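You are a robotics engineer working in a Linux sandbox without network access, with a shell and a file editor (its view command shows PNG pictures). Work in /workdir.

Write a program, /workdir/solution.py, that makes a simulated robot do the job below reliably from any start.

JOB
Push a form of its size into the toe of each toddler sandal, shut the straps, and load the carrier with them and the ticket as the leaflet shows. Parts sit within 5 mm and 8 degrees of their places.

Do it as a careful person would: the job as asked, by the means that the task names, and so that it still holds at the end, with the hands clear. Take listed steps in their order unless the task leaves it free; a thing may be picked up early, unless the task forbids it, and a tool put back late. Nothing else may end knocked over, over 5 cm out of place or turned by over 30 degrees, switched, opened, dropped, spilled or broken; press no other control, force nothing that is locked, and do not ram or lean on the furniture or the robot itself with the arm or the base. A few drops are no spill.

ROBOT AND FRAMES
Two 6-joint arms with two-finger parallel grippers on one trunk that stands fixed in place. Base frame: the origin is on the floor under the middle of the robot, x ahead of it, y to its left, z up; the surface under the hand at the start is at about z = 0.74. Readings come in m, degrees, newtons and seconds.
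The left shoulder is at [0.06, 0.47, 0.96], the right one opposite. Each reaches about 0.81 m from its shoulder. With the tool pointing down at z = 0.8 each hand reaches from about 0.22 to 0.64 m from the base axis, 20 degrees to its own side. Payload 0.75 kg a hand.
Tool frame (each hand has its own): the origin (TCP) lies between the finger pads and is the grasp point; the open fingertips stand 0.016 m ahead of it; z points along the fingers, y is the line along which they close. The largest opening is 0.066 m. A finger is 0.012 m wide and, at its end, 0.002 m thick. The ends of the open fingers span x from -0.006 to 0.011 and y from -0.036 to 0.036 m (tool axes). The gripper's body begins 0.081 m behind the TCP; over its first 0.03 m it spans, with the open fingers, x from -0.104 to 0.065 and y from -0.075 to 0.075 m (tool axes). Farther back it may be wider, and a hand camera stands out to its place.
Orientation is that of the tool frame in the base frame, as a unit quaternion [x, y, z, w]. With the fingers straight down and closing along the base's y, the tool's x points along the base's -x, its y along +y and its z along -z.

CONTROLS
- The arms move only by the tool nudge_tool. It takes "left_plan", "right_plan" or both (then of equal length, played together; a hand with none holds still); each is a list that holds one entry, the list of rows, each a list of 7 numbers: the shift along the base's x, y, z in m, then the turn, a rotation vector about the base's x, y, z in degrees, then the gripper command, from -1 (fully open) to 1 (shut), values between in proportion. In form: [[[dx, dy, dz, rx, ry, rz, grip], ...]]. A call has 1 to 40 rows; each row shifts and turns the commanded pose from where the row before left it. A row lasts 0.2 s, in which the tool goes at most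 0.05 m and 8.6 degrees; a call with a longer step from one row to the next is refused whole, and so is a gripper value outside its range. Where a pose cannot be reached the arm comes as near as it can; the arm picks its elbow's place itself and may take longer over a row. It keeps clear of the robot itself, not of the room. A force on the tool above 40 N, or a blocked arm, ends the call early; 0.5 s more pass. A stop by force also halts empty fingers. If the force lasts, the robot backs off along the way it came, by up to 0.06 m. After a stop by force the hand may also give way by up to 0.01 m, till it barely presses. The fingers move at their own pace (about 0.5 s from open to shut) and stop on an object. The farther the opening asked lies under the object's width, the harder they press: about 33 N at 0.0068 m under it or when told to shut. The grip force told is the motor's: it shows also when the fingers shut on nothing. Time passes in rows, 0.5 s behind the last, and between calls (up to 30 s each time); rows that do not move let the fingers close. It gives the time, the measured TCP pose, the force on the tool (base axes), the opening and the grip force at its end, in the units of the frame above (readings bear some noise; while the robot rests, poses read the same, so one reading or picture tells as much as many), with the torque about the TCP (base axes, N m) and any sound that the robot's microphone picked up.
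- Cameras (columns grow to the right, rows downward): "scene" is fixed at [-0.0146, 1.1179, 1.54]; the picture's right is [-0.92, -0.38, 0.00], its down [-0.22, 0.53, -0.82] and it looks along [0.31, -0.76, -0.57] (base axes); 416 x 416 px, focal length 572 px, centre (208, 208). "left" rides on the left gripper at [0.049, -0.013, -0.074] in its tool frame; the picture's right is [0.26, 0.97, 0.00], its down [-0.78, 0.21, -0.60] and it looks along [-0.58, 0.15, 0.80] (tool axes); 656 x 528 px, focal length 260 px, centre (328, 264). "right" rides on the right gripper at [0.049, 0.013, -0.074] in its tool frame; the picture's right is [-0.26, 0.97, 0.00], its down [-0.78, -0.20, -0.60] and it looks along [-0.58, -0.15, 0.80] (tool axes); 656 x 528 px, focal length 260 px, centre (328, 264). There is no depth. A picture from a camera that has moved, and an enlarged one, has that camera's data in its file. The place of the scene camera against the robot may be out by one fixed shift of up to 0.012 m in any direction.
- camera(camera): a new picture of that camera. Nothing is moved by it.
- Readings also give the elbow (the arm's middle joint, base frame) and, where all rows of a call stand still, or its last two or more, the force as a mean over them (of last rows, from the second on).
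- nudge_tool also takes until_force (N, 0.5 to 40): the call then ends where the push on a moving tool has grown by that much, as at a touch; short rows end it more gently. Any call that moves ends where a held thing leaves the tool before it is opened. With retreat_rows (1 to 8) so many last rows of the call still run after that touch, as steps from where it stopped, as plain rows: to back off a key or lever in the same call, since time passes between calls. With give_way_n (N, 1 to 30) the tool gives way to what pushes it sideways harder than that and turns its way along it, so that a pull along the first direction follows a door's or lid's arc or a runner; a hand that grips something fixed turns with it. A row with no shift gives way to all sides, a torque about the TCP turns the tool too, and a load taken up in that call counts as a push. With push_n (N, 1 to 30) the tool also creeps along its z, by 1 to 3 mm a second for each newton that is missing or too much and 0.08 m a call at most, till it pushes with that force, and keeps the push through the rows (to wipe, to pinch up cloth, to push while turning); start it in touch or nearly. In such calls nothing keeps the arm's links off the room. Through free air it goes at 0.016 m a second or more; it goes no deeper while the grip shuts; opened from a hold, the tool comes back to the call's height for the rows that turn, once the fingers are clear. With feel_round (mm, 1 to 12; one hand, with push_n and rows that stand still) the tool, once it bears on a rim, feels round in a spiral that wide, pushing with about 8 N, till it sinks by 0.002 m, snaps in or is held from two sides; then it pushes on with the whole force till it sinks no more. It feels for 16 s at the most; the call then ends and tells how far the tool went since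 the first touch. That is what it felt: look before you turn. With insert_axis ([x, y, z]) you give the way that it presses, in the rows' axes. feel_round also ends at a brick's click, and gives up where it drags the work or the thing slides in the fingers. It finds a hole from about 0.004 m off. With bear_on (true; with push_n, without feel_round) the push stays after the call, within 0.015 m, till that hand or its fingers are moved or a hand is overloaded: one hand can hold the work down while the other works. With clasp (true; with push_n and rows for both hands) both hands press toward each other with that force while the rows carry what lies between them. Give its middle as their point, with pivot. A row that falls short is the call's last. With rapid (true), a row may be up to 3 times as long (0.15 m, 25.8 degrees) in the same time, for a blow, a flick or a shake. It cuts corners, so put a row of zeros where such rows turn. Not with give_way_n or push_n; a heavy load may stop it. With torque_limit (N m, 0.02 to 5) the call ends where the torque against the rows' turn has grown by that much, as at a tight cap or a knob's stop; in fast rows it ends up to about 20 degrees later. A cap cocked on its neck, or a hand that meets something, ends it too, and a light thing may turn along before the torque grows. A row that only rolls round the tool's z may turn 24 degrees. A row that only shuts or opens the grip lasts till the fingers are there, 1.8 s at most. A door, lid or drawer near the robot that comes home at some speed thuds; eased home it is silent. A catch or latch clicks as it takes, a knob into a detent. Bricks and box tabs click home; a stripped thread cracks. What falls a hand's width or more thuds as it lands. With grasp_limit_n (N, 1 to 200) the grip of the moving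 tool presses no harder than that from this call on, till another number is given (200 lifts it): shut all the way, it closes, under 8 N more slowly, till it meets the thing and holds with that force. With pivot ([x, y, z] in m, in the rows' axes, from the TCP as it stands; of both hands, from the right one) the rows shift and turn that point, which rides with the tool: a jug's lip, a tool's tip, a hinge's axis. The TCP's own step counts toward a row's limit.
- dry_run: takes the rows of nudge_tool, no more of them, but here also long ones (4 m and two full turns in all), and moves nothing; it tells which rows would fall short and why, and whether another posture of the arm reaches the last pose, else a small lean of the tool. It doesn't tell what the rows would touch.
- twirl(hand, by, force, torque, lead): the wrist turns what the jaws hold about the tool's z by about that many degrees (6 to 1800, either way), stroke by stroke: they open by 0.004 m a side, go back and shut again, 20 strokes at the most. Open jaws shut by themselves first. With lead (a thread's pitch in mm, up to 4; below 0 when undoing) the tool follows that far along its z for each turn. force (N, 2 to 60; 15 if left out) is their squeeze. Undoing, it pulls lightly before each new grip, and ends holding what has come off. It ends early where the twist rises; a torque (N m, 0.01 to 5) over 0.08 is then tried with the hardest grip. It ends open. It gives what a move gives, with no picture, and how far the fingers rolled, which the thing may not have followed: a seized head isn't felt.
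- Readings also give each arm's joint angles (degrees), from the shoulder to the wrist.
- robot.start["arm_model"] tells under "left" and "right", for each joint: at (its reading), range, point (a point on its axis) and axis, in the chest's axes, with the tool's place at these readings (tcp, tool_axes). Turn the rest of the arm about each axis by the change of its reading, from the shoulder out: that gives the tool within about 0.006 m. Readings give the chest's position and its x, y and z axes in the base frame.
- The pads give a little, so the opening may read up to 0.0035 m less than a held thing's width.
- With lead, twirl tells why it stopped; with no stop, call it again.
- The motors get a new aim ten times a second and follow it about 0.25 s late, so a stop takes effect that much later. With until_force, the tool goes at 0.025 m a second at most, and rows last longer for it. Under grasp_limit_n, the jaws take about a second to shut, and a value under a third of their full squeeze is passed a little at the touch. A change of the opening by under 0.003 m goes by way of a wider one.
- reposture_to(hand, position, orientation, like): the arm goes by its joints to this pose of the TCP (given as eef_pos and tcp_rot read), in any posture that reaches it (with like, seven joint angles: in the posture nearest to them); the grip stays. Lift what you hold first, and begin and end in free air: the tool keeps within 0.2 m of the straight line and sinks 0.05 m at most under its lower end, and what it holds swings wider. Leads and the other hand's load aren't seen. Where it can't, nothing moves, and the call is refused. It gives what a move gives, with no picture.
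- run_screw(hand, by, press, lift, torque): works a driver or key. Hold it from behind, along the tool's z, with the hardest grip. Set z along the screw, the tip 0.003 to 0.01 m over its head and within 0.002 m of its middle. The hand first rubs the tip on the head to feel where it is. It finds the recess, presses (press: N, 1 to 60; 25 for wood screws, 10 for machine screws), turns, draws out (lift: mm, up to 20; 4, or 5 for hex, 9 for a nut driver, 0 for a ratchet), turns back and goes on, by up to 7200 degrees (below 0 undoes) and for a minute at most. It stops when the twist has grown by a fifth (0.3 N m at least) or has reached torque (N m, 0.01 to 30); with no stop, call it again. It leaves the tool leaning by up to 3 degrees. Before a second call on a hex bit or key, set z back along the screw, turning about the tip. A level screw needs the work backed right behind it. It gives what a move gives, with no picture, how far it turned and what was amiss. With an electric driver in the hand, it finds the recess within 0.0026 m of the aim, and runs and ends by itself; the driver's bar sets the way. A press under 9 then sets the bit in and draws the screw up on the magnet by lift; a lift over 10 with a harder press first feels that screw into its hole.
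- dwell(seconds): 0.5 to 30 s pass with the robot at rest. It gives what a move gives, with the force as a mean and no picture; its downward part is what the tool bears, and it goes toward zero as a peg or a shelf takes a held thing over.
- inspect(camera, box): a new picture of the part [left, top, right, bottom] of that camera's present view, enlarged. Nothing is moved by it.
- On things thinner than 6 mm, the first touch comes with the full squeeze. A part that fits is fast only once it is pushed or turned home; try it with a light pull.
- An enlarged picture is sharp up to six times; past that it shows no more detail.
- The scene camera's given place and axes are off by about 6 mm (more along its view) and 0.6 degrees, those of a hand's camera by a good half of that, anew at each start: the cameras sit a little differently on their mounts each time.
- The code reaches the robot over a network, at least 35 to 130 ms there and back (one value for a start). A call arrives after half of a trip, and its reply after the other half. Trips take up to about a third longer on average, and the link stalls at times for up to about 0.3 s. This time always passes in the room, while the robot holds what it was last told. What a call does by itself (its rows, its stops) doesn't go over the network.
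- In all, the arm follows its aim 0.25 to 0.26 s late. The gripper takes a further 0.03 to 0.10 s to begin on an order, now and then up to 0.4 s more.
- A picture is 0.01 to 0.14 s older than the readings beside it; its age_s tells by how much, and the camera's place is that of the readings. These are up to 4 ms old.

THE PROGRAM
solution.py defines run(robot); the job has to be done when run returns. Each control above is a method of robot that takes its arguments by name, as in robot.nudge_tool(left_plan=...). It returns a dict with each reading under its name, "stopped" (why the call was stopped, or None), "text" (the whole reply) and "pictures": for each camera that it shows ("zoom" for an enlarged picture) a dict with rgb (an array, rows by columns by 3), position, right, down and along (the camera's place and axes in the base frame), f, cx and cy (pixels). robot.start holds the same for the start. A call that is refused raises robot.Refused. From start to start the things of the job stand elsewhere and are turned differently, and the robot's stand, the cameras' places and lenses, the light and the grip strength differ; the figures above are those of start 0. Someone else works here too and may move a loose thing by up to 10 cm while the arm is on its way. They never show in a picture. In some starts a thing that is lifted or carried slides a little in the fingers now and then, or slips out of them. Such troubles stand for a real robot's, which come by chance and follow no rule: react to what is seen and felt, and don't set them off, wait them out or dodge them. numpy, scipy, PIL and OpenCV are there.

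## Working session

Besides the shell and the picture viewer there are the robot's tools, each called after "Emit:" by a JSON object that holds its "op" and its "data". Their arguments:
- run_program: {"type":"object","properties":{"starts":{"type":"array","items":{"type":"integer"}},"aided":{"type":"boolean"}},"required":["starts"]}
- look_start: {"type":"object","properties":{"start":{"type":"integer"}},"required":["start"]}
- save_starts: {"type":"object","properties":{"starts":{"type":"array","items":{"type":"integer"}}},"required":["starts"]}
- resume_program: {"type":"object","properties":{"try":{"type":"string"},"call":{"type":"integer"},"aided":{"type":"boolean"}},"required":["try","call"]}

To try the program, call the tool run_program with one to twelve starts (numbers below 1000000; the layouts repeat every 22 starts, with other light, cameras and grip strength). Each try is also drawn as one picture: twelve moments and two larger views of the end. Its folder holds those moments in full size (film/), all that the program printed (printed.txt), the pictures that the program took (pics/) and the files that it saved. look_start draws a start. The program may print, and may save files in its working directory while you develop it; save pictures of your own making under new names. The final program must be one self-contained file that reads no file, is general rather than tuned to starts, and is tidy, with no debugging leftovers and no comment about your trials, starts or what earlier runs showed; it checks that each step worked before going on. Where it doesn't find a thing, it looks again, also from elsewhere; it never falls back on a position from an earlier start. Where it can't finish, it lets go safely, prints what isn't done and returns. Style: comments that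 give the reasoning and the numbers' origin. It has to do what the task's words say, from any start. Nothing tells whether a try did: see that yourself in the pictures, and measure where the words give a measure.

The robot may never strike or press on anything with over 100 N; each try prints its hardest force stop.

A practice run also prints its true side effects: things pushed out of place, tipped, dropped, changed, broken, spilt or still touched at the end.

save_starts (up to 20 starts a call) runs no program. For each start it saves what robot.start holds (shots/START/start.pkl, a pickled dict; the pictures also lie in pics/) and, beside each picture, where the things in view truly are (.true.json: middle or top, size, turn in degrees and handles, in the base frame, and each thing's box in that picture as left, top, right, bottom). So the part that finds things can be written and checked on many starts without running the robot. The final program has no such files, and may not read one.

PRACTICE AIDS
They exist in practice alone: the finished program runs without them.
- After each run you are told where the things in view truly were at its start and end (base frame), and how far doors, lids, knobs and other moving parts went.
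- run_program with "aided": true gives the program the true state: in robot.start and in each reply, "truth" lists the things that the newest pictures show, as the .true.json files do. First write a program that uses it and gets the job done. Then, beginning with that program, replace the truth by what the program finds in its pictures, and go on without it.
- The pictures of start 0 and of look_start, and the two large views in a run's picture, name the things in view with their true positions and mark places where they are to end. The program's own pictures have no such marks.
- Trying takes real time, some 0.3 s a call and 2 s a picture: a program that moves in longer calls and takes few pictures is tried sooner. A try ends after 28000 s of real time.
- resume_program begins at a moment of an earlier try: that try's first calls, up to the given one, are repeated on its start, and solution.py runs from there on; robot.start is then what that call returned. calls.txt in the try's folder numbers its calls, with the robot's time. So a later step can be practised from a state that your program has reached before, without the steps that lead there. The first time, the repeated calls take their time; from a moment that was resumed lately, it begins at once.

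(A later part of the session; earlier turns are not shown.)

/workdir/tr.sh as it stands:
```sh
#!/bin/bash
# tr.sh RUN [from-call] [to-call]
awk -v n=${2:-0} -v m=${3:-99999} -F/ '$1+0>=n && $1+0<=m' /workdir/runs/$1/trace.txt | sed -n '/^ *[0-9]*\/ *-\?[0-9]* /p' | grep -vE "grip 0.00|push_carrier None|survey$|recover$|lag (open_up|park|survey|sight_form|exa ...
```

```bash
cd /workdir && cat src/p9_job.py
```

```text
# ---------------------------------------------------------------- the job

SEEN, CONFIRMED = 0.75, 0.45    # scores of refine() for a thing about, and just, where it is expected
LABEL_SEEN = 0.36           # of refine() for a label, which is small: 0.45 and up where there is one, under 0.3 elsewhere
IN_POCKET = np.r_[0.01, 0.01, 2 * MM, 0.04, 0.02, 0.1]          # how a sandal may lie, perhaps on the pocket's rim
AS_SEEN = np.r_[0.01, 0.01, 4 * MM, 0.01, 0.01, 0.05]           # how far two views may misplace the plate
IN_SLOT = np.r_[1 * MM, 1 * MM, 1 * MM, 0.02, 0.06, 0.03]
MOST_TRIES = 6


def from_behind(pose, turn, slope):
    """The direction of a look from behind a thing, turned and sloping down by these angles (degrees)."""
    return pose[:3, :3] @ rot(2, turn * DEG) @ rot(1, slope * DEG)[:, 0]


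class Job(Cell):
    """The steps of the leaflet. Each raises Failed if it finds that it has not worked."""

    def __init__(self, robot):
        super().__init__(robot)
        self.tries = collections.Counter()
        self.source = None      # where the held thing was taken from
        self.pushed = np.zeros(3)       # how far the carrier has been pushed, in its own frame

    # -- taking and putting down

    def sight(self, thing, views, freedom=ON_TABLE):
        """Refine a thing's pose from close views; it may have been moved by a centimetre or two. Returns by how much."""
        turned = [thing.at(frame(thing.pose[:3, 3], rot(2, turn * DEG) @ thing.pose[:3, :3])) for turn in range(-15, 16, 5)]
        score, seen = max((refine(views, guess, freedom, hiding=self.in_front(thing))
                           for guess in (thing, search(views, turned, 0.02)[0][1])), key=lambda entry: entry[0])
        moved = np.dot(gap(seen.pose, thing.pose), (1, thing.radius))
        if score < (CONFIRMED if moved < 0.005 else SEEN):
            raise Failed(f"the {thing.name} is not where it was")
        thing.pose = seen.pose
        return moved

    def check_grip(self, arm):
        low, high = self.held.held_opening
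        if not low < arm.opening < high:
            raise Failed(f"the {self.held.name} is not between the fingers")

    def pick(self, arm, thing, hold):
        self.open_up(arm)
        for last in False, False, True:         # what has been moved may still be moving
            self.travel(arm, approach(thing.pose @ hold)[-1])
            if self.sight(thing, [self.look(arm)]) < 0.006:
                break
            if last or self.accesses(thing, thing.pose, np.all(thing.holds == hold, axis=(1, 2)))[self.arms.index(arm)].min() > 8:
                raise Failed(f"the {thing.name} has been moved")
        way = approach(thing.pose @ hold)
        arm.set_opening(thing.approach_opening, grasp_limit_n=thing.squeeze(hold))
        try:
            arm.move(way[2], way[1], step=0.012, tolerance=0.0018)
            arm.move(way[0], step=0.005, tolerance=0.0013)
            arm.set_opening(0)
            self.held, self.hold, self.source = thing, inv(thing.pose) @ arm.pose, thing.pose
            self.check_grip(arm)
            arm.move(way[1], raised(way[0], CARRYING_HEIGHT + 0.002), step=0.007)
            self.check_grip(arm)
        except Failed:
            self.let_go(arm, thing.approach_opening, way[1:])
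            raise

    def let_go(self, arm, opening, way):
        self.held = None
        arm.set_opening(opening, grasp_limit_n=200)
        arm.move(*way, step=0.008)

    def put_down(self, arm, pose, look=True):
        thing = self.held
        self.travel(arm, raised(pose @ self.hold, CARRYING_HEIGHT + 0.005))
        if look:
            self.sight_held(arm)
        way = approach(pose @ self.hold)
        arm.move(way[1], step=0.008, tolerance=0.001)
        arm.move(raised(way[0], -0.0015), step=0.004, free=False)
        thing.pose = pose
        self.let_go(arm, thing.approach_opening, way[1:])

    def fetch(self, thing, goals):
        """Take up the thing by a hold that suits its use, by way of a stop if need be. Returns the arm."""
        for _ in range(4):
            cost, arm, hold, stop = self.transfer(thing, goals)
            if cost == np.inf:
                break
            self.pick(arm, thing, hold)
            if stop is None:
                return arm
            self.put_down(arm, stop, look=isinstance(thing, Sandal))
        raise Failed(f"no hand can bring the {thing.name} to its place")

    def sight_held(self, arm, hiding=()):
        """See how the held thing lies between the fingers. Returns the view."""
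        self.check_grip(arm)
        view = self.look(arm)
        self.held.pose = view.tool @ inv(self.hold)
        pose, share, _ = fit_outline([view], self.held, self.held.reaches, self.held.play, view.tool, hiding)
        if share < 0.12:
            raise Failed(f"the {self.held.name} has turned in the fingers")
        self.held.pose, self.hold = pose, inv(pose) @ view.tool
        return view

    # -- the carrier

    def push_carrier(self, shift):
        if shift is None:
            return
        _, arm, way = self.carrier_stroke(shift)
        if arm is None:
            raise Failed("no hand can push the carrier")
        self.open_up(arm)
        self.travel(arm, way[0])
        arm.move(*way[1:-1], step=0.012, tolerance=0.0015)
        along, push = unit(way[-1][:3, 3] - way[-2][:3, 3]), self.carrier.pose[:3, :3] @ shift
        edge = beads(apply(self.carrier.pose, ring(*PLATE_HALF, PLATE_TOP)), 0, MM)
        touch = first_touch(hand(FULL_OPENING), way[-1], along, np.vstack([edge] + [thing.beads for thing in self.load]))
        end = shifted(touch, push)
        try:
            arm.move(touch, end, step=0.005, free=False)
            lag = (end[:3, 3] - arm.pose[:3, 3]) @ unit(push)       # the soft arm trails by about 1 mm for each newton
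            arm.move(shifted(end, np.clip(lag, 0, 0.012) * unit(push)), step=0.005, free=False)
        finally:
            self.move_carrier(shifted(self.carrier.pose, push))
            self.pushed += shift
            arm.move(shifted(arm.pose, -0.012 * along), step=0.008)
        self.check_carrier(arm)

    def restore_carrier(self):
        """Push the carrier back to about where it stood, as far as a hand can."""
        options = [-self.pushed * share * (slant, 1, 0) for share in (1, 0.8, 0.6) for slant in (1, 0)]
        self.push_carrier(next((shift for shift in options if self.carrier_stroke(shift)[0] < 4), None))
        self.pushed[:] = 0

    # -- sandals

    def examine(self, sandal):
        """Look at a sandal on the carrier from two sides; it is part of the load while it sits in its pocket."""
        views = self.look_round(self.nearest_arm(sandal.pose[:3, 3]), apply(sandal.pose, sandal.middle),
                                [from_behind(sandal.pose, turn, 58) for turn in (-50, 50)])
        self.track_carrier(views)
        if sandal in self.load:
            self.load.remove(sandal)
        self.sight(sandal, views, IN_POCKET)
        angle = sandal.strap_angle(views)
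        sandal.latched &= angle < 20 * DEG
        sandal.strap = 0 if sandal.latched else sandal.strap_rest if abs(angle - sandal.strap_rest) < 10 * DEG else angle
        if self.is_seated(sandal, views):
            sandal.pose = flat(*sandal.pose[:2, 3], yaw_of(sandal.pose), self.carrier.place_of(sandal)[2, 3])
            self.load.append(sandal)

    def is_seated(self, sandal, views):
        """A pocket has 3 mm of play and is 5 mm deep, so a sandal that is level and low and near enough is in it.

        Two views may misjudge a height by 2 mm, but then they misjudge the plate's as well.
        """
        plate = fit_outline(views, self.carrier, (6, 4, 2), AS_SEEN, hiding=self.in_front(self.carrier))[0]
        off = inv(self.carrier.at(plate).place_of(sandal)) @ sandal.pose
        ends = box((-70, 70), (-25, 25), [0]) * sandal.scale * MM
        errors = apply(off, ends) - ends
        return np.abs(errors[:, :2]).max() < 4.5 * MM and errors[:, 2].max() < 4.6 * MM     # the soles' edges stand 2 mm high

    def seat(self, sandal):
        if sandal.pose is None:
            raise Failed(f"the {sandal.name} is not to be seen")
        if self.seating_cost(sandal) > 3:
            self.push_carrier(self.best_shift(lambda: self.seating_cost(sandal) + min(self.stuffing_cost(sandal), 25), 6))
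        arm = self.fetch(sandal, self.accesses(sandal, self.carrier.place_of(sandal)))
        self.put_down(arm, self.carrier.place_of(sandal))
        self.examine(sandal)

    # -- forms

    def insert_form(self, sandal):
        lost = [form for form in self.forms if form.size == sandal.size and form.pose is None]
        if lost and self.sight_form(sandal, lost[0]):       # it has dropped just where it was to go
            return self.forms.remove(lost[0])
        self.push_carrier(self.best_shift(lambda: self.stuffing_cost(sandal), 6.5))
        forms = self.forms_for(sandal)
        if not forms:
            raise Failed(f"no form {sandal.size} is to be seen")
        goals = self.insertions(forms[0], sandal)
        form = min(forms, key=lambda form: self.transfer(form, goals)[0])
        arm = self.fetch(form, goals)
        for again in True, False:
            _, way = self.insertion(arm, form, sandal, self.hold, 30)
            if way is None:
                raise Failed(f"the {form.name} lies badly in the fingers")
            if again:
                self.travel(arm, raised(way[-1], 0.02))
                view = self.sight_held(arm)
                seen = refine([view], sandal, np.r_[1.5 * MM, 1.5 * MM, 1e-5, 1e-5, 1e-5, 0.01], hiding=self.in_front(sandal))
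                if seen[0] > SEEN:      # the form may hide most of it
                    sandal.pose = seen[1].pose
        arm.move(way[-1], step=0.008, tolerance=0.0008)
        try:
            arm.move(*way[-2:5:-1], step=0.004, tolerance=0.0012)
            arm.move(*way[5::-1], step=0.004, free=False)
            self.check_grip(arm)
        except Failed:
            arm.move(*way[len(way) // 2:], step=0.006)
            raise
        self.let_go(arm, arm.opening + 0.007, way[1::2] + way[-1:])
        released = inv(sandal.pose) @ way[0] @ inv(self.hold)
        sandal.form = form.at(frame((released[0, 3], 0, FOOTBED * sandal.scale * MM)))
        self.forms.remove(form)

    def sight_form(self, sandal, form):
        """Look for the form's label in the sandal; note where the form lies and whether it is home. Returns if it is there."""
        views = self.look_round(self.nearest_arm(sandal.pose[:3, 3]), apply(sandal.pose, sandal.middle),
                                [from_behind(sandal.pose, turn, 72) for turn in (-50, 50)], 0.1)
        self.sight(sandal, views, np.r_[0.01, 0.01, 1e-5, 1e-5, 1e-5, 0.05])
        label, strap = Label(sandal.size), sandal.placed[len(sandal.parts):]
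        guesses = [[label.at(sandal.pose @ frame(mm(x, 0, FOOTBED) * sandal.scale, rot(2, turn * DEG)) @ frame(-label.middle * (1, 1, 0)))
                    for turn in range(-24, 25, 6)] for x in (-45, -22, 1)]
        score, label = max((refine(views, search(views, near, 0.014, strap)[0][1], hiding=strap) for near in guesses),
                           key=lambda entry: entry[0])
        if score > LABEL_SEEN:
            sandal.form = form.at(inv(sandal.pose) @ label.pose)
            off = inv(sandal.form_home) @ label.pose
            sandal.stuffed = off[0, 3] > -1.5 * MM and abs(off[1, 3]) < 4.2 * MM and abs(yaw_of(off)) < 6 * DEG
        return score > LABEL_SEEN

    def push_form(self, sandal):
        for beyond in 0.004, 0.005, 0.006, None:     # the sandal first gives way in its pocket
            if not self.sight_form(sandal, sandal.form):
                self.forms.append(sandal.form)
                sandal.form = None
                raise Failed(f"no form lies upright in the {sandal.name}")
            if sandal.stuffed or not beyond:
                return
            form = sandal.form.at(sandal.pose @ sandal.form.pose)
            off = inv(sandal.form_home) @ form.pose
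            if off[0, 3] > -4 * MM and abs(yaw_of(off)) > 6 * DEG or off[0, 3] > -1.5 * MM:
                self.straighten(sandal, form)
            else:
                self.shove(sandal, form, beyond)

    def shove(self, sandal, form, beyond):
        _, arm, way = self.form_stroke(sandal, form)
        if arm is None:
            raise Failed(f"no hand can push the {form.name}")
        ahead = unit(way[-1][:3, 3] - way[-2][:3, 3])
        end = shifted(first_touch(hand(PUSHING_OPENING), way[-1], ahead, form.at(sandal.form_home).beads), beyond * ahead)
        self.open_up(arm)
        arm.set_opening(PUSHING_OPENING)
        self.travel(arm, way[0])
        arm.move(way[1], step=0.006, tolerance=0.0013)
        arm.move(*way[2:6], end, step=0.003, free=False)
        arm.move(shifted(end, -0.012 * ahead), raised(shifted(end, -0.016 * ahead), 0.035), step=0.008)

    def straighten(self, sandal, form):
        """Swing the form's rear about its nose, to where its offset and its turn use like shares of what is allowed."""
        nose = mm(FORM_HALF_LENGTH, 0, 0) * sandal.scale
        place = apply(sandal.form.pose, nose)
        turn = place[1] / (nose[0] + 5 * MM / (8 * DEG))
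        side = np.sign(turn - yaw_of(sandal.form.pose))
        _, arm, way = self.side_stroke(sandal, form, side)
        if arm is None:
            raise Failed(f"no hand can straighten the {form.name}")
        across = -side * sandal.pose[:3, 1]
        end = first_touch(hand(0), way[-1], across, form.at(sandal.pose @ frame(place, rot(2, turn)) @ frame(-nose)).beads)
        self.open_up(arm)
        arm.set_opening(0)
        self.travel(arm, way[0])
        arm.move(way[1], step=0.006, tolerance=0.001)
        arm.move(way[2], end, step=0.003, free=False)
        arm.move(way[2], way[0], step=0.006)

    # -- straps

    def shut_strap(self, sandal):
        _, arm, way = self.strap_stroke(sandal)
        if arm is None:
            raise Failed(f"no hand can reach the strap of the {sandal.name}")
        self.open_up(arm)
        arm.set_opening(0)
        self.travel(arm, way[0])
        arm.move(way[1], step=0.008, tolerance=0.0015)
        shut = sandal.at(sandal.pose)
        shut.strap = 0
        touch = first_touch(hand(0), way[-1], (0, 0, -1), shut.beads[len(sandal.body_beads):])
        clicks = arm.clicks
        try:
            arm.move(*way[2:], touch, step=0.006, free=False)
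            for press in 0.002, 0.004, 0.006, 0.008:
                if arm.clicks == clicks:
                    arm.move(raised(touch, -press), step=0.002, free=False)
        finally:
            arm.move(raised(touch, 0.03), step=0.008)
        sandal.strap, sandal.latched = 0, arm.clicks > clicks
        self.examine(sandal)

    # -- the ticket

    def sight_ticket(self, slot):
        """Look from two sides at the ticket as it stands in a slot."""
        self.ticket.pose = slot
        return self.look_round(self.nearest_arm(slot[:3, 3]), apply(slot, self.ticket.middle), SIDE_BY_SIDE, 0.08)

    def corner_first(self, arm, slot):
        """The way into a slot, which is only 2 mm longer than the ticket is wide.

        The ticket goes in tilted, one corner first; that corner is brought against the slot's end, and the
        card is stood up on it. The numbers are the corner's sideways offset and height (mm), and the tilt.
        """
        stations = [(-3, 22, 10), (-3, 11, 10), (1.2, 11, 10), (1.5, 11, 0), (0.7, 6, 0), (0, 1, 0)]
        ways = [slot @ np.array([frame(mm(0, side * (27 + out), z), rot(0, -side * tilt * DEG)) @ frame(mm(0, -side * 27, 0))
                                 for out, z, tilt in stations]) @ self.hold for side in (1, -1)]
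        return max(ways, key=lambda way: arm.margin(way).min())

    def slot_in(self, arm, block):
        """Put the held ticket into the slot of the holder or the stand, and let go."""
        for _ in range(4):
            way = self.corner_first(arm, block.pose)
            if gap(arm.goal, way[0])[0] > 0.02:
                self.travel(arm, raised(way[0], 0.008))
            arm.move(raised(way[0], 0.002), step=0.005, tolerance=0.0015)
            view = self.sight_held(arm)
            pose, share, length = fit_outline([view], block, (8, 4, 2), np.r_[2 * MM, 4 * MM, 1e-5, 1e-5, 1e-5, 0.01],
                                              hiding=self.ticket.placed)
            if share * length > 0.015:
                block.pose = pose
            way = self.corner_first(arm, block.pose)
            arm.move(way[0], step=0.004, tolerance=0.001)
            arm.move(*way[1:-1], step=0.002, free=False)
            self.sight_held(arm, block.placed)
            x, _, z = (inv(block.pose) @ self.ticket.pose)[:3, 3]
            if abs(x) < 0.005 and z < SLOT_DEPTH - 0.005:
                arm.move(raised(way[-1], 0.006 - z), step=0.002, free=False)
                self.ticket.pose = block.pose
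                return self.let_go(arm, FULL_OPENING, approach(way[-1])[2:])
            arm.move(raised(way[-1], SLOT_DEPTH + 0.008), step=0.004)
        raise Failed("the ticket does not go into the slot")

    def load_ticket(self):
        ticket = self.ticket
        if ticket.pose is None:
            raise Failed("the ticket is not to be seen")
        if gap(ticket.pose, self.carrier.pose @ Carrier.slot)[0] < 0.03:
            return self.examine_ticket(self.carrier.pose @ Carrier.slot)
        views = self.sight_ticket(ticket.pose)
        self.sight(self.stand, views)
        ticket.pose = raised(self.stand.pose, Ticket.rest)
        self.sight(ticket, views, IN_SLOT)
        self.push_carrier(self.best_shift(lambda: self.ticket_plan()[0], 4))
        cost, arm, hold, slot = self.ticket_plan()
        if cost == np.inf:
            raise Failed("no hand can bring the ticket to its holder")
        self.pick(arm, ticket, hold)
        self.sight_held(arm)
        holder = Holder().at(self.carrier.pose @ slot)
        self.slot_in(arm, holder)
        self.examine_ticket(holder.pose)

    def examine_ticket(self, slot):
        """The ticket is part of the load while it stands in the holder; on top of it, it would be 16 mm higher."""
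        ticket = self.ticket
        if ticket in self.load:
            self.load.remove(ticket)
        self.sight(ticket, self.sight_ticket(slot), IN_SLOT * 3)
        off = inv(slot) @ ticket.pose
        if np.abs(apply(off, ticket.middle) - ticket.middle).max() > 6 * MM or tilt_of(off) > 10 * DEG:
            raise Failed("the ticket does not stand in its holder")
        ticket.pose = slot
        self.load.append(ticket)

    # -- the whole

    def free_hand(self, arm):
        """Put back what the hand still holds, and open it."""
        with contextlib.suppress(Failed):       # fingers that have lost their load may take a moment to shut
            arm.send([arm.command] * 4)
        if self.held:
            with contextlib.suppress(Failed):
                self.check_grip(arm)
                if self.held is self.ticket:
                    self.slot_in(arm, Holder().at(self.source))
                else:
                    self.put_down(arm, self.source, look=False)
        if self.held:
            self.held = None
            arm.set_opening(max(arm.opening + 0.007, 0.01), grasp_limit_n=200)
        self.open_up(arm)

    def recover(self):
        """After a step has failed: free the hand, and look where everything is now."""
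        for form in self.forms:
            form.allow_for_falls()
        for _ in range(3):
            try:
                if self.active:
                    self.free_hand(self.active)
                return self.survey()
            except Failed as failure:
                print(f"Looking round: {failure}.")

    def due(self):
        """The next step for each sandal and for the ticket, in the leaflet's order: (what for, step, *things)."""
        for sandal in self.sandals:
            if sandal not in self.load:
                yield f"seat the {sandal.name}", self.seat, sandal
            elif not sandal.form:
                yield f"put a form into the {sandal.name}", self.insert_form, sandal
            elif not sandal.stuffed:
                yield f"push the form home in the {sandal.name}", self.push_form, sandal
            elif not sandal.latched:
                yield f"shut the strap of the {sandal.name}", self.shut_strap, sandal
        if self.ticket not in self.load:
            yield "put the ticket into its holder", self.load_ticket
        if abs(self.pushed[1]) > 0.02:
            yield "push the carrier back", self.restore_carrier

    def attempt(self, aim, step, *things):
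        self.tries[aim] += 1
        try:
            step(*things)
        except Failed as failure:
            print(f"Trying to {aim}: {failure}.")
            self.recover()

    def work(self):
        """The steps build on each other, so the work ends at the first that cannot be done."""
        while (entry := next(self.due(), None)) and self.tries[entry[0]] < MOST_TRIES:
            self.attempt(*entry)
```

Emit:
{"op": "run_program", "data": {"starts": [3,45,20,7,10,1], "aided": true}}

```text
start 3: the program ran to its end; ended at 1328 s after 358 calls; force stops 0; side effects: none; picture: runs/055_start3/film.png
truly, at the start (base frame, m): sandal carrier middle [0.525, 0.01, 0.754], turned 93.0 degrees; pink left toddler sandal middle [0.432, -0.472, 0.77], turned -176.0 degrees; large toe form middle [0.308, 0.138, 0.757], turned -2.0 degrees; pink right toddler sandal middle [0.573, 0.38, 0.77], turned 162.0 degrees; large toe form middle [0.338, -0.156, 0.757], turned 137.0 degrees; yellow left toddler sandal middle [0.579, -0.378, 0.767], turned 0.0 degrees; small toe form middle [0.346, 0.009, 0.756], turned -51.0 degrees; yellow right toddler sandal middle [0.352, 0.333, 0.767], turned -102.0 degrees; small toe form middle [0.42, -0.294, 0.756], turned 173.0 degrees; lot ticket middle [0.667, -0.333, 0.785], turned -85.0 degrees; yellow right toddler sandal strap middle [0.377, 0.385, 0.79], turned to 95.1 degrees (shut 0.0, open 125.0); pink left toddler sandal strap middle [0.37, -0.491, 0.797], turned to 95.1 degrees (shut 0.0, open 125.0); yellow left toddler sandal strap middle [0.636, -0.364, 0.791], turned to 95.0 degrees (shut 0.0, open 125.0); pink right toddler sandal strap middle [0.629, 0.345, 0.796], turned to 95.1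 degrees (shut 0.0, open 125.0)
truly, at the end (base frame, m): sandal carrier middle [0.521, 0.06, 0.754], turned 94.0 degrees; pink left toddler sandal middle [0.549, -0.097, 0.778], turned 95.0 degrees; large toe form middle [0.308, 0.138, 0.757], turned -2.0 degrees; pink right toddler sandal middle [0.543, 0.014, 0.778], turned 93.0 degrees; large toe form middle [0.503, -0.101, 0.779], turned 97.0 degrees; yellow left toddler sandal middle [0.579, -0.378, 0.767], turned 0.0 degrees; small toe form middle [0.346, 0.009, 0.756], turned -51.0 degrees; yellow right toddler sandal middle [0.352, 0.333, 0.767], turned -102.0 degrees; small toe form middle [0.42, -0.294, 0.756], turned 173.0 degrees; lot ticket middle [0.667, -0.333, 0.785], turned -85.0 degrees; pink right toddler sandal strap middle [0.531, -0.049, 0.805], turned to 93.0 degrees (shut 0.0, open 125.0); pink left toddler sandal strap middle [0.534, -0.101, 0.795], turned to -0.0 degrees (shut 0.0, open 125.0); yellow right toddler sandal strap middle [0.377, 0.385, 0.79], turned to 95.1 degrees (shut 0.0, open 125.0); leaflet middle [0.801, 0.016, 0.873], turned -85.0 degrees
truly, parts that move: yellow right toddler sandal strap turns from 0 (shut) to 125 (open) degrees: 95.1 at the start, 95.1 to 95.1 on the way, 95.1 at the end; pink left toddler sandal strap turns from 0 (shut) to 125 (open) degrees: 95.1 at the start, -0 to 104.4 on the way, -0 at the end; yellow left toddler sandal strap turns from 0 (shut) to 125 (open) degrees: 95 at the start, 95 to 95 on the way, 95 at the end; pink right toddler sandal strap turns from 0 (shut) to 125 (open) degrees: 95.1 at the start, 93 to 95.7 on the way, 93 at the end
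93 Trying to put a form into the sandal 24 L: the right arm was stopped: stopped in row 4 (right hand): the held thing left the tool; the commanded pose is now the measured one.
131 Trying to put a form into the sandal 24 L: the right arm was stopped: stopped in row 4 (right hand): the held thing left the tool; the commanded pose is now the measured one.
169 Trying to put a form into the sandal 24 L: the right arm was stopped: stopped in row 4 (right hand): the held thing left the tool; the commanded pose is now the measured one.
299 Trying to put a form into the sandal 24 R: no hand can bring the form 24 to its place.
323 Trying to put a form into the sandal 24 R: no hand can bring the form 24 to its place.
340 Trying to put a form into the sandal 24 R: no hand can bring the form 24 to its place.
FAILED RuntimeError('too many failures')
calls 358 pics 90 cpu 317

start 45: the program ran to its end; ended at 1759 s after 568 calls; force stops 0; side effects: none; picture: runs/055_start45/film.png
truly, at the start (base frame, m): sandal carrier middle [0.585, 0.023, 0.754], turned -87.0 degrees; pink left toddler sandal middle [0.402, -0.355, 0.77], turned 178.0 degrees; large toe form middle [0.403, 0.188, 0.757], turned -93.0 degrees; pink right toddler sandal middle [0.556, 0.408, 0.77], turned 1.0 degrees; large toe form middle [0.385, -0.057, 0.757], turned 81.0 degrees; yellow left toddler sandal middle [0.63, -0.315, 0.767], turned -8.0 degrees; small toe form middle [0.345, 0.065, 0.756], turned -115.0 degrees; yellow right toddler sandal middle [0.363, 0.376, 0.767], turned -111.0 degrees; small toe form middle [0.4, -0.165, 0.756], turned 86.0 degrees; lot ticket middle [0.737, -0.292, 0.785], turned -85.0 degrees; pink left toddler sandal strap middle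 [0.338, -0.368, 0.797], turned to 95.1 degrees (shut 0.0, open 125.0); yellow right toddler sandal strap middle [0.396, 0.424, 0.79], turned to 95.1 degrees (shut 0.0, open 125.0); pink right toddler sandal strap middle [0.493, 0.422, 0.796], turned to 95.1 degrees (shut 0.0, open 125.0); yellow left toddler sandal strap middle [0.688, -0.31, 0.791], turned to 95.0 degrees (shut 0.0, open 125.0)
truly, at the end (base frame, m): sandal carrier middle [0.587, 0.021, 0.754], turned -88.0 degrees; pink left toddler sandal middle [0.564, 0.179, 0.778], turned -87.0 degrees; large toe form middle [0.614, 0.068, 0.779], turned -92.0 degrees; pink right toddler sandal middle [0.568, 0.067, 0.778], turned -89.0 degrees; large toe form middle [0.609, 0.177, 0.779], turned -84.0 degrees; yellow left toddler sandal middle [0.564, -0.037, 0.775], turned -88.0 degrees; small toe form middle [0.606, -0.039, 0.775], turned -87.0 degrees; yellow right toddler sandal middle [0.567, -0.136, 0.775], turned -89.0 degrees; small toe form middle [0.609, -0.135, 0.775], turned -88.0 degrees; lot ticket middle [0.68, -0.083, 0.79], turned -88.0 degrees
truly, parts that move: pink left toddler sandal strap turns from 0 (shut) to 125 (open) degrees: 95.1 at the start, -0 to 115.9 on the way, -0 at the end; yellow right toddler sandal strap turns from 0 (shut) to 125 (open) degrees: 95.1 at the start, -0 to 96.1 on the way, -0 at the end; pink right toddler sandal strap turns from 0 (shut) to 125 (open) degrees: 95.1 at the start, -0 to 95.7 on the way, -0 at the end; yellow left toddler sandal strap turns from 0 (shut) to 125 (open) degrees: 95 at the start, -0 to 96.3 on the way, -0 at the end
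103 Trying to put a form into the sandal 24 L: the form 24 is not where it was.
left [] {'put a form into the sandal 24 L': 2}
calls 568 pics 98 cpu 134

start 20: the program ran to its end; ended at 2237 s after 685 calls; force stops 0; side effects: none; picture: runs/055_start20/film.png
truly, at the start (base frame, m): sandal carrier middle [0.462, 0.02, 0.754], turned 91.0 degrees; pink left toddler sandal middle [0.307, -0.331, 0.77], turned -13.0 degrees; large toe form middle [0.281, 0.313, 0.757], turned 17.0 degrees; pink right toddler sandal middle [0.445, 0.305, 0.77], turned -103.0 degrees; large toe form middle [0.283, 0.04, 0.757], turned 103.0 degrees; yellow left toddler sandal middle [0.571, -0.292, 0.767], turned -171.0 degrees; small toe form middle [0.286, 0.152, 0.756], turned 144.0 degrees; yellow right toddler sandal middle [0.364, 0.457, 0.767], turned 87.0 degrees; small toe form middle [0.274, -0.098, 0.756], turned 16.0 degrees; lot ticket middle [0.685, -0.209, 0.785], turned -102.0 degrees; yellow right toddler sandal strap middle [0.347, 0.401, 0.79], turned to 95.1 degrees (shut 0.0, open 125.0); pink right toddler sandal strap middle [0.474, 0.364, 0.796], turned to 95.1 degrees (shut 0.0, open 125.0); pink left toddler sandal strap middle [0.373, -0.331, 0.797], turned to 95.1 degrees (shut 0.0, open 125.0); yellow left toddler sandal strap middle [0.517, -0.314, 0.791], turned to 95.1 degrees (shut 0.0, open 125.0); ticket stand middle [0.685, -0.209, 0.752], turned -102.0 degrees
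truly, at the end (base frame, m): sandal carrier middle [0.465, -0.01, 0.754], turned 91.0 degrees; pink left toddler sandal middle [0.485, -0.168, 0.778], turned 91.0 degrees; large toe form middle [0.437, -0.058, 0.779], turned 94.0 degrees; pink right toddler sandal middle [0.484, -0.055, 0.778], turned 90.0 degrees; yellow left toddler sandal middle [0.489, 0.047, 0.775], turned 90.0 degrees; small toe form middle [0.448, 0.047, 0.775], turned 89.0 degrees; yellow right toddler sandal middle [0.487, 0.149, 0.775], turned 92.0 degrees; small toe form middle [0.445, 0.143, 0.775], turned 89.0 degrees; lot ticket middle [0.375, 0.097, 0.791], turned -89.0 degrees; pink right toddler sandal strap middle [0.469, -0.053, 0.795], turned to -0.0 degrees (shut 0.0, open 125.0); yellow left toddler sandal strap middle [0.476, 0.045, 0.79], turned to -0.0 degrees (shut 0.0, open 125.0); pink left toddler sandal strap middle [0.469, -0.17, 0.795], turned to -0.0 degrees (shut 0.0, open 125.0); yellow right toddler sandal strap middle [0.473, 0.15, 0.79], turned to -0.0 degrees (shut 0.0, open 125.0); ticket stand middle [0.686, -0.209, 0.752], turned -102.0 degrees; leaflet middle [0.767, 0.134, 0.873], turned -88.0 degrees; roll of size stickers middle [0.795, -0.21, 0.753], turned -90.0 degrees
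truly, parts that move: yellow right toddler sandal strap turns from 0 (shut) to 125 (open) degrees: 95.1 at the start, -0 to 95.7 on the way, -0 at the end; pink right toddler sandal strap turns from 0 (shut) to 125 (open) degrees: 95.1 at the start, -0 to 96.8 on the way, -0 at the end; pink left toddler sandal strap turns from 0 (shut) to 125 (open) degrees: 95.1 at the start, -0 to 120.2 on the way, -0 at the end; yellow left toddler sandal strap turns from 0 (shut) to 125 (open) degrees: 95.1 at the start, -0 to 96 on the way, -0 at the end
408 Trying to seat the sandal 21 R: the sandal 21 R is not where it was.
456 Trying to put a form into the sandal 21 R: the form 21 has been moved.
478 Trying to put a form into the sandal 21 R: the form 21 has been moved.
619 Trying to put the ticket into its holder: the ticket does not stand in its holder.
643 Trying to put the ticket into its holder: the ticket does not stand in its holder.
667 Trying to put the ticket into its holder: the ticket does not stand in its holder.
FAILED RuntimeError('too many failures')
calls 685 pics 143 cpu 356

start 7: the program ran to its end; ended at 1739 s after 613 calls; force stops 0; side effects: none; picture: runs/055_start7/film.png
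truly, at the start (base frame, m): sandal carrier middle [0.535, 0.038, 0.754], turned -96.0 degrees; pink left toddler sandal middle [0.349, -0.32, 0.77], turned 149.0 degrees; large toe form middle [0.338, 0.247, 0.757], turned -103.0 degrees; pink right toddler sandal middle [0.488, 0.417, 0.77], turned -98.0 degrees; large toe form middle [0.325, 0.029, 0.757], turned -4.0 degrees; yellow left toddler sandal middle [0.538, -0.27, 0.767], turned 116.0 degrees; small toe form middle [0.308, 0.151, 0.756], turned -121.0 degrees; yellow right toddler sandal middle [0.319, 0.426, 0.767], turned 160.0 degrees; small toe form middle [0.322, -0.092, 0.756], turned 106.0 degrees; lot ticket middle [0.699, -0.248, 0.785], turned -100.0 degrees; yellow left toddler sandal strap middle [0.501, -0.225, 0.791], turned to 95.1 degrees (shut 0.0, open 125.0); pink left toddler sandal strap middle [0.287, -0.301, 0.797], turned to 95.1 degrees (shut 0.0, open 125.0); yellow right toddler sandal strap middle [0.367, 0.393, 0.79], turned to 95.1 degrees (shut 0.0, open 125.0)
truly, at the end (base frame, m): sandal carrier middle [0.543, 0.037, 0.754], turned -96.0 degrees; pink left toddler sandal middle [0.542, 0.196, 0.778], turned -95.0 degrees; large toe form middle [0.577, 0.079, 0.779], turned -95.0 degrees; pink right toddler sandal middle [0.531, 0.084, 0.778], turned -96.0 degrees; large toe form middle [0.588, 0.191, 0.779], turned -96.0 degrees; yellow left toddler sandal middle [0.51, -0.017, 0.775], turned -95.0 degrees; small toe form middle [0.545, -0.118, 0.775], turned -102.0 degrees; yellow right toddler sandal middle [0.503, -0.117, 0.775], turned -97.0 degrees; small toe form middle [0.552, -0.023, 0.775], turned -95.0 degrees; lot ticket middle [0.619, -0.078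, 0.79], turned -96.0 degrees
truly, parts that move: yellow left toddler sandal strap turns from 0 (shut) to 125 (open) degrees: 95.1 at the start, -0 to 97.5 on the way, -0 at the end; pink left toddler sandal strap turns from 0 (shut) to 125 (open) degrees: 95.1 at the start, -0 to 96.9 on the way, -0 at the end; yellow right toddler sandal strap turns from 0 (shut) to 125 (open) degrees: 95.1 at the start, -0 to 96.1 on the way, -0 at the end; pink right toddler sandal strap turns from 0 (shut) to 125 (open) degrees: 95.1 at the start, -0 to 95.4 on the way, -0 at the end
left [] {}
calls 613 pics 95 cpu 155

start 10: the program ran to its end; ended at 968 s after 260 calls; force stops 0; side effects: none; picture: runs/055_start10/film.png
truly, at the start (base frame, m): sandal carrier middle [0.511, 0.13, 0.754], turned -90.0 degrees; pink left toddler sandal middle [0.38, -0.233, 0.77], turned -31.0 degrees; large toe form middle [0.345, 0.327, 0.757], turned 169.0 degrees; pink right toddler sandal middle [0.538, 0.462, 0.77], turned 79.0 degrees; large toe form middle [0.308, 0.059, 0.757], turned 0.0 degrees; yellow left toddler sandal middle [0.526, -0.249, 0.767], turned 6.0 degrees; small toe form middle [0.326, 0.166, 0.756], turned -53.0 degrees; yellow right toddler sandal middle [0.324, 0.512, 0.767], turned -121.0 degrees; small toe form middle [0.289, -0.05, 0.756], turned 23.0 degrees; lot ticket middle [0.649, -0.228, 0.785], turned -109.0 degrees; pink right toddler sandal strap middle [0.511, 0.403, 0.796], turned to 95.1 degrees (shut 0.0, open 125.0); yellow right toddler sandal strap middle [0.365, 0.554, 0.79], turned to 95.1 degrees (shut 0.0, open 125.0); pink left toddler sandal strap middle [0.442, -0.252, 0.797], turned to 95.1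 degrees (shut 0.0, open 125.0); yellow left toddler sandal strap middle [0.581, -0.229, 0.791], turned to 95.1 degrees (shut 0.0, open 125.0)
truly, at the end (base frame, m): sandal carrier middle [0.512, 0.129, 0.754], turned -90.0 degrees; pink left toddler sandal middle [0.494, 0.286, 0.778], turned -90.0 degrees; large toe form middle [0.345, 0.327, 0.757], turned 169.0 degrees; pink right toddler sandal middle [0.538, 0.462, 0.77], turned 79.0 degrees; large toe form middle [0.381, 0.065, 0.765], turned -38.0 degrees; yellow left toddler sandal middle [0.526, -0.249, 0.767], turned 6.0 degrees; small toe form middle [0.326, 0.166, 0.756], turned -53.0 degrees; yellow right toddler sandal middle [0.324, 0.512, 0.767], turned -121.0 degrees; small toe form middle [0.289, -0.05, 0.756], turned 23.0 degrees; lot ticket middle [0.649, -0.228, 0.785], turned -109.0 degrees; yellow right toddler sandal strap middle [0.365, 0.554, 0.79], turned to 95.1 degrees (shut 0.0, open 125.0); pink right toddler sandal strap middle [0.511, 0.403, 0.796], turned to 95.1 degrees (shut 0.0, open 125.0); pink left toddler sandal strap middle [0.509, 0.221, 0.804], turned to 96.3 degrees (shut 0.0, open 125.0)
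truly, parts that move: pink right toddler sandal strap turns from 0 (shut) to 125 (open) degrees: 95.1 at the start, 95.1 to 95.1 on the way, 95.1 at the end; yellow right toddler sandal strap turns from 0 (shut) to 125 (open) degrees: 95.1 at the start, 95.1 to 95.1 on the way, 95.1 at the end; pink left toddler sandal strap turns from 0 (shut) to 125 (open) degrees: 95.1 at the start, 95.1 to 96.3 on the way, 96.3 at the end; yellow left toddler sandal strap turns from 0 (shut) to 125 (open) degrees: 95.1 at the start, 95.1 to 95.1 on the way, 95.1 at the end
107 Trying to put a form into the sandal 24 L: the left arm was stopped: stopped in row 19 (left hand): the held thing left the tool; the commanded pose is now the measured one.
148 Trying to put a form into the sandal 24 L: something is in the way of the left hand.
187 Trying to put a form into the sandal 24 L: something is in the way of the left hand.
231 Trying to put a form into the sandal 24 L: something is in the way of the left hand.
left ['put a form into the sandal 24 L', 'seat the sandal 24 R', 'seat the sandal 21 L', 'seat the sandal 21 R', 'put the ticket into its holder'] {'put a form into the sandal 24 L': 4}
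calls 260 pics 69 cpu 127

start 1: the program ran to its end; ended at 975 s after 277 calls; force stops 0; side effects: none; picture: runs/055_start1/film.png
truly, at the start (base frame, m): sandal carrier middle [0.585, 0.023, 0.754], turned -87.0 degrees; pink left toddler sandal middle [0.402, -0.355, 0.77], turned 178.0 degrees; large toe form middle [0.403, 0.188, 0.757], turned -93.0 degrees; pink right toddler sandal middle [0.556, 0.408, 0.77], turned 1.0 degrees; large toe form middle [0.385, -0.057, 0.757], turned 81.0 degrees; yellow left toddler sandal middle [0.63, -0.315, 0.767], turned -8.0 degrees; small toe form middle [0.345, 0.065, 0.756], turned -115.0 degrees; yellow right toddler sandal middle [0.363, 0.376, 0.767], turned -111.0 degrees; small toe form middle [0.4, -0.165, 0.756], turned 86.0 degrees; lot ticket middle [0.737, -0.292, 0.785], turned -85.0 degrees; pink left toddler sandal strap middle [0.338, -0.368, 0.797], turned to 95.1 degrees (shut 0.0, open 125.0); yellow right toddler sandal strap middle [0.396, 0.424, 0.79], turned to 95.1 degrees (shut 0.0, open 125.0); pink right toddler sandal strap middle [0.493, 0.422, 0.796], turned to 95.1 degrees (shut 0.0, open 125.0)
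truly, at the end (base frame, m): sandal carrier middle [0.586, 0.023, 0.754], turned -88.0 degrees; pink left toddler sandal middle [0.562, 0.179, 0.778], turned -88.0 degrees; large toe form middle [0.609, 0.178, 0.779], turned -84.0 degrees; pink right toddler sandal middle [0.567, 0.067, 0.778], turned -88.0 degrees; large toe form middle [0.36, 0.003, 0.757], turned 95.0 degrees; yellow left toddler sandal middle [0.63, -0.315, 0.767], turned -8.0 degrees; small toe form middle [0.345, 0.065, 0.756], turned -115.0 degrees; yellow right toddler sandal middle [0.363, 0.376, 0.767], turned -111.0 degrees; small toe form middle [0.4, -0.165, 0.756], turned 86.0 degrees; lot ticket middle [0.737, -0.292, 0.785], turned -85.0 degrees; yellow right toddler sandal strap middle [0.396, 0.424, 0.79], turned to 95.1 degrees (shut 0.0, open 125.0)
truly, parts that move: pink left toddler sandal strap turns from 0 (shut) to 125 (open) degrees: 95.1 at the start, -0 to 96.7 on the way, -0 at the end; yellow right toddler sandal strap turns from 0 (shut) to 125 (open) degrees: 95.1 at the start, 95.1 to 95.1 on the way, 95.1 at the end; pink right toddler sandal strap turns from 0 (shut) to 125 (open) degrees: 95.1 at the start, 93.5 to 95.4 on the way, 93.7 at the end; yellow left toddler sandal strap turns from 0 (shut) to 125 (open) degrees: 95 at the start, 95 to 95 on the way, 95 at the end
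103 Trying to put a form into the sandal 24 L: the form 24 is not where it was.
203 Trying to put a form into the sandal 24 R: no hand can bring the form 24 to its place.
221 Trying to put a form into the sandal 24 R: no hand can bring the form 24 to its place.
239 Trying to put a form into the sandal 24 R: no hand can bring the form 24 to its place.
257 Trying to put a form into the sandal 24 R: no hand can bring the form 24 to its place.
left ['put a form into the sandal 24 R', 'seat the sandal 21 L', 'seat the sandal 21 R', 'put the ticket into its holder'] {'put a form into the sandal 24 L': 2, 'put a form into the sandal 24 R': 4}
calls 277 pics 74 cpu 141
```

```bash
cd /workdir && grep "   form " runs/055_*/trace.txt | cut -c1-170; grep -h "out of reach" runs/055_*/trace.txt | head; ./tr.sh 055_start3 60 135
```

```text
runs/055_start1/trace.txt: 158/ 37    form (-9.5 -3.0 12.5 | y4.5 p0.0 r-0.0) score 1.00 0.14 -0.03 true (-10.1 -2.9 1.0) y5 tilt 0
runs/055_start1/trace.txt: 170/ 39    form (40.8 -2.3 12.5 | y3.8 p0.0 r-0.0) score 0.22 0.24 0.95 true (39.9 -2.6 1.0) y3 tilt 0
runs/055_start20/trace.txt: 121/ 29    form (-4.1 -2.0 12.5 | y-0.2 p0.0 r-0.0) score 0.92 0.92 -0.26 true (-4.0 -2.0 1.0) y-1 tilt 0
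runs/055_start20/trace.txt: 133/ 31    form (40.4 -0.1 12.5 | y2.5 p0.0 r0.0) score 0.24 0.25 0.89 true (40.0 -0.8 1.0) y1 tilt 0
runs/055_start20/trace.txt: 254/ 47    form (-8.4 11.1 12.5 | y9.5 p0.0 r0.0) score 0.75 0.16 -0.20 true (-9.0 8.0 1.0) y4 tilt 0
runs/055_start20/trace.txt: 265/ 49    form (41.2 6.0 12.5 | y2.0 p0.0 r0.0) score 0.12 0.23 0.90 true (40.9 5.8 1.0) y2 tilt 0
runs/055_start20/trace.txt: 280/ 51    form (40.9 1.2 12.5 | y8.3 p0.0 r-0.0) score 0.14 0.23 0.90 true (41.0 0.8 1.0) y7 tilt 0
runs/055_start20/trace.txt: 291/ 53    form (41.0 2.9 12.5 | y5.3 p0.0 r-0.0) score 0.12 0.24 0.86 true (41.0 2.8 1.0) y5 tilt 0
runs/055_start20/trace.txt: 381/ 65    form (-7.1 4.4 11.2 | y7.8 p0.0 r-0.0) score 0.82 0.74 -0.26 true (-7.3 3.0 0.0) y4 tilt 0
runs/055_start20/trace.txt: 392/ 67    form (36.0 2.4 11.2 | y2.6 p0.0 r-0.0) score 0.23 0.22 0.88 true (35.7 0.0 0.0) y-1 tilt 0
runs/055_start20/trace.txt: 549/104    form (-10.4 4.5 11.2 | y3.2 p0.0 r-0.0) score 0.91 -0.01 -0.24 true (-10.2 4.1 0.0) y2 tilt 0
runs/055_start20/trace.txt: 560/106    form (36.3 4.0 11.2 | y-1.8 p0.0 r-0.0) score 0.20 0.20 0.97 true (35.8 4.3 0.0) y-2 tilt 0
runs/055_start3/trace.txt: 237/ 57    form (-9.3 -1.8 12.5 | y0.6 p0.0 r-0.0) score 0.60 0.04 -0.25 true (-9.1 -1.9 1.0) y1 tilt 0
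runs/055_start3/trace.txt: 248/ 59    form (40.0 -1.1 12.5 | y1.0 p0.0 r-0.0) score 0.09 0.22 0.68 true (39.2 0.8 1.0) y2 tilt 0
runs/055_start45/trace.txt: 165/ 37    form (-6.8 -0.7 12.5 | y-1.7 p0.0 r-0.0) score 0.96 0.85 -0.09 true (-7.0 0.0 1.0) y-1 tilt 0
runs/055_start45/trace.txt: 179/ 39    form (40.7 -1.7 12.5 | y-0.3 p0.0 r-0.0) score 0.20 0.22 0.92 true (41.0 -1.5 1.0) y0 tilt 0
runs/055_start45/trace.txt: 250/ 50    form (-7.3 2.2 12.5 | y-5.3 p0.0 r0.0) score 0.94 0.48 -0.06 true (-8.0 2.0 1.0) y-5 tilt 0
runs/055_start45/trace.txt: 261/ 52    form (39.4 -0.7 12.5 | y-3.0 p0.0 r0.0) score 0.24 0.24 0.87 true (38.0 -1.8 1.0) y-4 tilt 0
runs/055_start45/trace.txt: 354/ 65    form (-8.2 -2.4 11.2 | y0.3 p0.0 r0.0) score 1.00 0.60 -0.10 true (-8.3 -2.0 0.0) y0 tilt 0
runs/055_start45/trace.txt: 365/ 67    form (37.3 -2.5 11.2 | y1.4 p0.0 r0.0) score 0.18 0.21 0.95 true (35.7 -2.7 0.0) y1 tilt 0
runs/055_start45/trace.txt: 478/ 81    form (-9.9 4.6 11.2 | y1.0 p0.0 r0.0) score 0.93 0.29 -0.05 true (-9.2 4.1 0.0) y0 tilt 0
runs/055_start45/trace.txt: 490/ 83    form (36.7 4.3 11.2 | y-2.5 p0.0 r-0.0) score 0.20 0.21 0.91 true (35.8 4.3 0.0) y-2 tilt 0
runs/055_start45/trace.txt: 501/ 85    form (36.2 -0.1 11.2 | y1.2 p0.0 r0.0) score 0.18 0.19 0.93 true (35.7 0.3 0.0) y1 tilt 0
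runs/055_start7/trace.txt: 144/ 31    form (-8.0 -1.5 12.5 | y4.1 p0.0 r-0.0) score 1.00 0.21 -0.06 true (-7.9 -1.1 1.0) y4 tilt 0
runs/055_start7/trace.txt: 159/ 33    form (41.1 -4.9 12.5 | y-1.5 p0.0 r-0.0) score 0.20 0.20 0.81 true (39.3 -2.0 1.0) y3 tilt 0
runs/055_start7/trace.txt: 174/ 35    form (40.0 3.5 12.5 | y-7.4 p0.0 r-0.0) score 0.24 0.24 0.95 true (38.8 4.0 1.0) y-6 tilt 0
runs/055_start7/trace.txt: 188/ 37    form (40.7 -0.6 12.5 | y-4.7 p0.0 r0.0) score 0.18 0.18 0.85 true (39.2 0.0 1.0) y-2 tilt 0
runs/055_start7/trace.txt: 284/ 49    form (-4.2 -1.2 12.5 | y-1.0 p0.0 r-0.0) score 1.00 1.00 -0.18 true (-3.9 -0.7 1.0) y-1 tilt 0
runs/055_start7/trace.txt: 296/ 51    form (40.2 -1.7 12.5 | y2.4 p0.0 r0.0) score 0.15 0.17 0.83 true (39.5 -2.2 1.0) y1 tilt 0
runs/055_start7/trace.txt: 400/ 64    form (-8.8 -5.4 11.2 | y-2.6 p-0.0 r-0.0) score 0.88 0.25 -0.10 true (-8.6 -5.3 0.0) y-3 tilt 0
runs/055_start7/trace.txt: 412/ 66    form (36.9 -4.6 11.2 | y0.5 p0.0 r-0.0) score 0.22 0.23 0.85 true (35.5 -3.9 0.0) y1 tilt 0
runs/055_start7/trace.txt: 425/ 68    form (36.5 -0.6 11.2 | y-2.5 p0.0 r0.0) score 0.22 0.22 0.90 true (36.0 0.2 0.0) y-1 tilt 0
runs/055_start7/trace.txt: 542/ 81    form (-6.7 4.6 11.2 | y-2.3 p0.0 r0.0) score 0.96 1.00 -0.11 true (-6.8 4.0 0.0) y-2 tilt 0
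runs/055_start7/trace.txt: 553/ 83    form (36.9 3.2 11.2 | y-3.5 p0.0 r-0.0) score 0.19 0.20 0.91 true (36.7 3.0 0.0) y-3 tilt 0
 61/ 21 sight pick sandal 24 L d (0.6 0.7 0 y-1.0.0) score 1.22 1.22
 66/ 21 put_down right (548.1 -141.4 747.0 y-176.4)
 66/ 21 carry 56 [30 86 84 84 84 85 85 85 85 86 86 57 15 23] cpu 0.8
 69/ 22 fit sight_held<put_down sandal 24 L d (0.7 1.8 1.5 y2.1 p0.1 r0.5) share 0.56 len 0.27
 72/ 22 lag move<put_down [1.4 1. 2.6] [ 0.3 -0.2 -0.1] op 0.0033
 75/ 22 lag put_down<seat [0.4 1.1 4. ] [ 0.1 -0.2 0.1] op 0.0033
 83/ 24 fit track_carrier<examine carrier d (-0.9 -1.2 0 y-0.1.0) share 0.90 len 1.46
 83/ 24 sight examine sandal 24 L d (1.5 0.1 -1.6 y-0.3 p-1.2 r-1.6) score 1.10 1.05
 83/ 24 strap 94 [96.1]
 83/ 24 off (2.0 0.5 -1.6 y-0.1 p-1.2 r-1.6)
 83/ 24 fit is_seated<is_seated carrier d (0 -0.3 0.5 y0.0 p-0.1 r0) share 0.84 len 1.47
 83/ 24 ## put a form into the sandal 24 L
 83/ 24 insert_form sandal 24 L
 83/ 24 pick right form 24 (-6.0 0 19.8 y0 p20.0 r180.0)
 86/ 25 sight pick form 24 d (0.1 0.6 0 y0.1.0) score 1.23 1.23
 90/ 25 grip 0.0499
 91/ 25 STOP stopped in row 4 (right hand): the held thing left the tool; the commanded pose is now the measured one
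 93/ 25 FAIL Trying to put a form into the sandal 24 L: the right arm was stopped: stopped in row 4 (right hand): the held thing left the tool; the c
 113/ 32 fit track_carrier<check_carrier carrier d (-0.4 0 0 y0 p0.0 r0) share 0.89 len 0.70
 113/ 32 fit track_carrier<check_carrier carrier d (0 0 0 y0 p0.0 r0) share 0.89 len 0.70
 113/ 32 find [('ticket', False)] doubt [[ 671. -326. 785.]]
 120/ 34 ## put a form into the sandal 24 L
 120/ 34 insert_form sandal 24 L
 120/ 34 pick right form 24 (-6.0 0 19.8 y0 p20.0 r180.0)
 123/ 35 sight pick form 24 d (0.1 0.9 0 y-0.8.0) score 1.35 1.35
 128/ 35 grip 0.0488
 129/ 35 STOP stopped in row 4 (right hand): the held thing left the tool; the commanded pose is now the measured one
 131/ 35 FAIL Trying to put a form into the sandal 24 L: the right arm was stopped: stopped in row 4 (right hand): the held thing left the tool; the c
```

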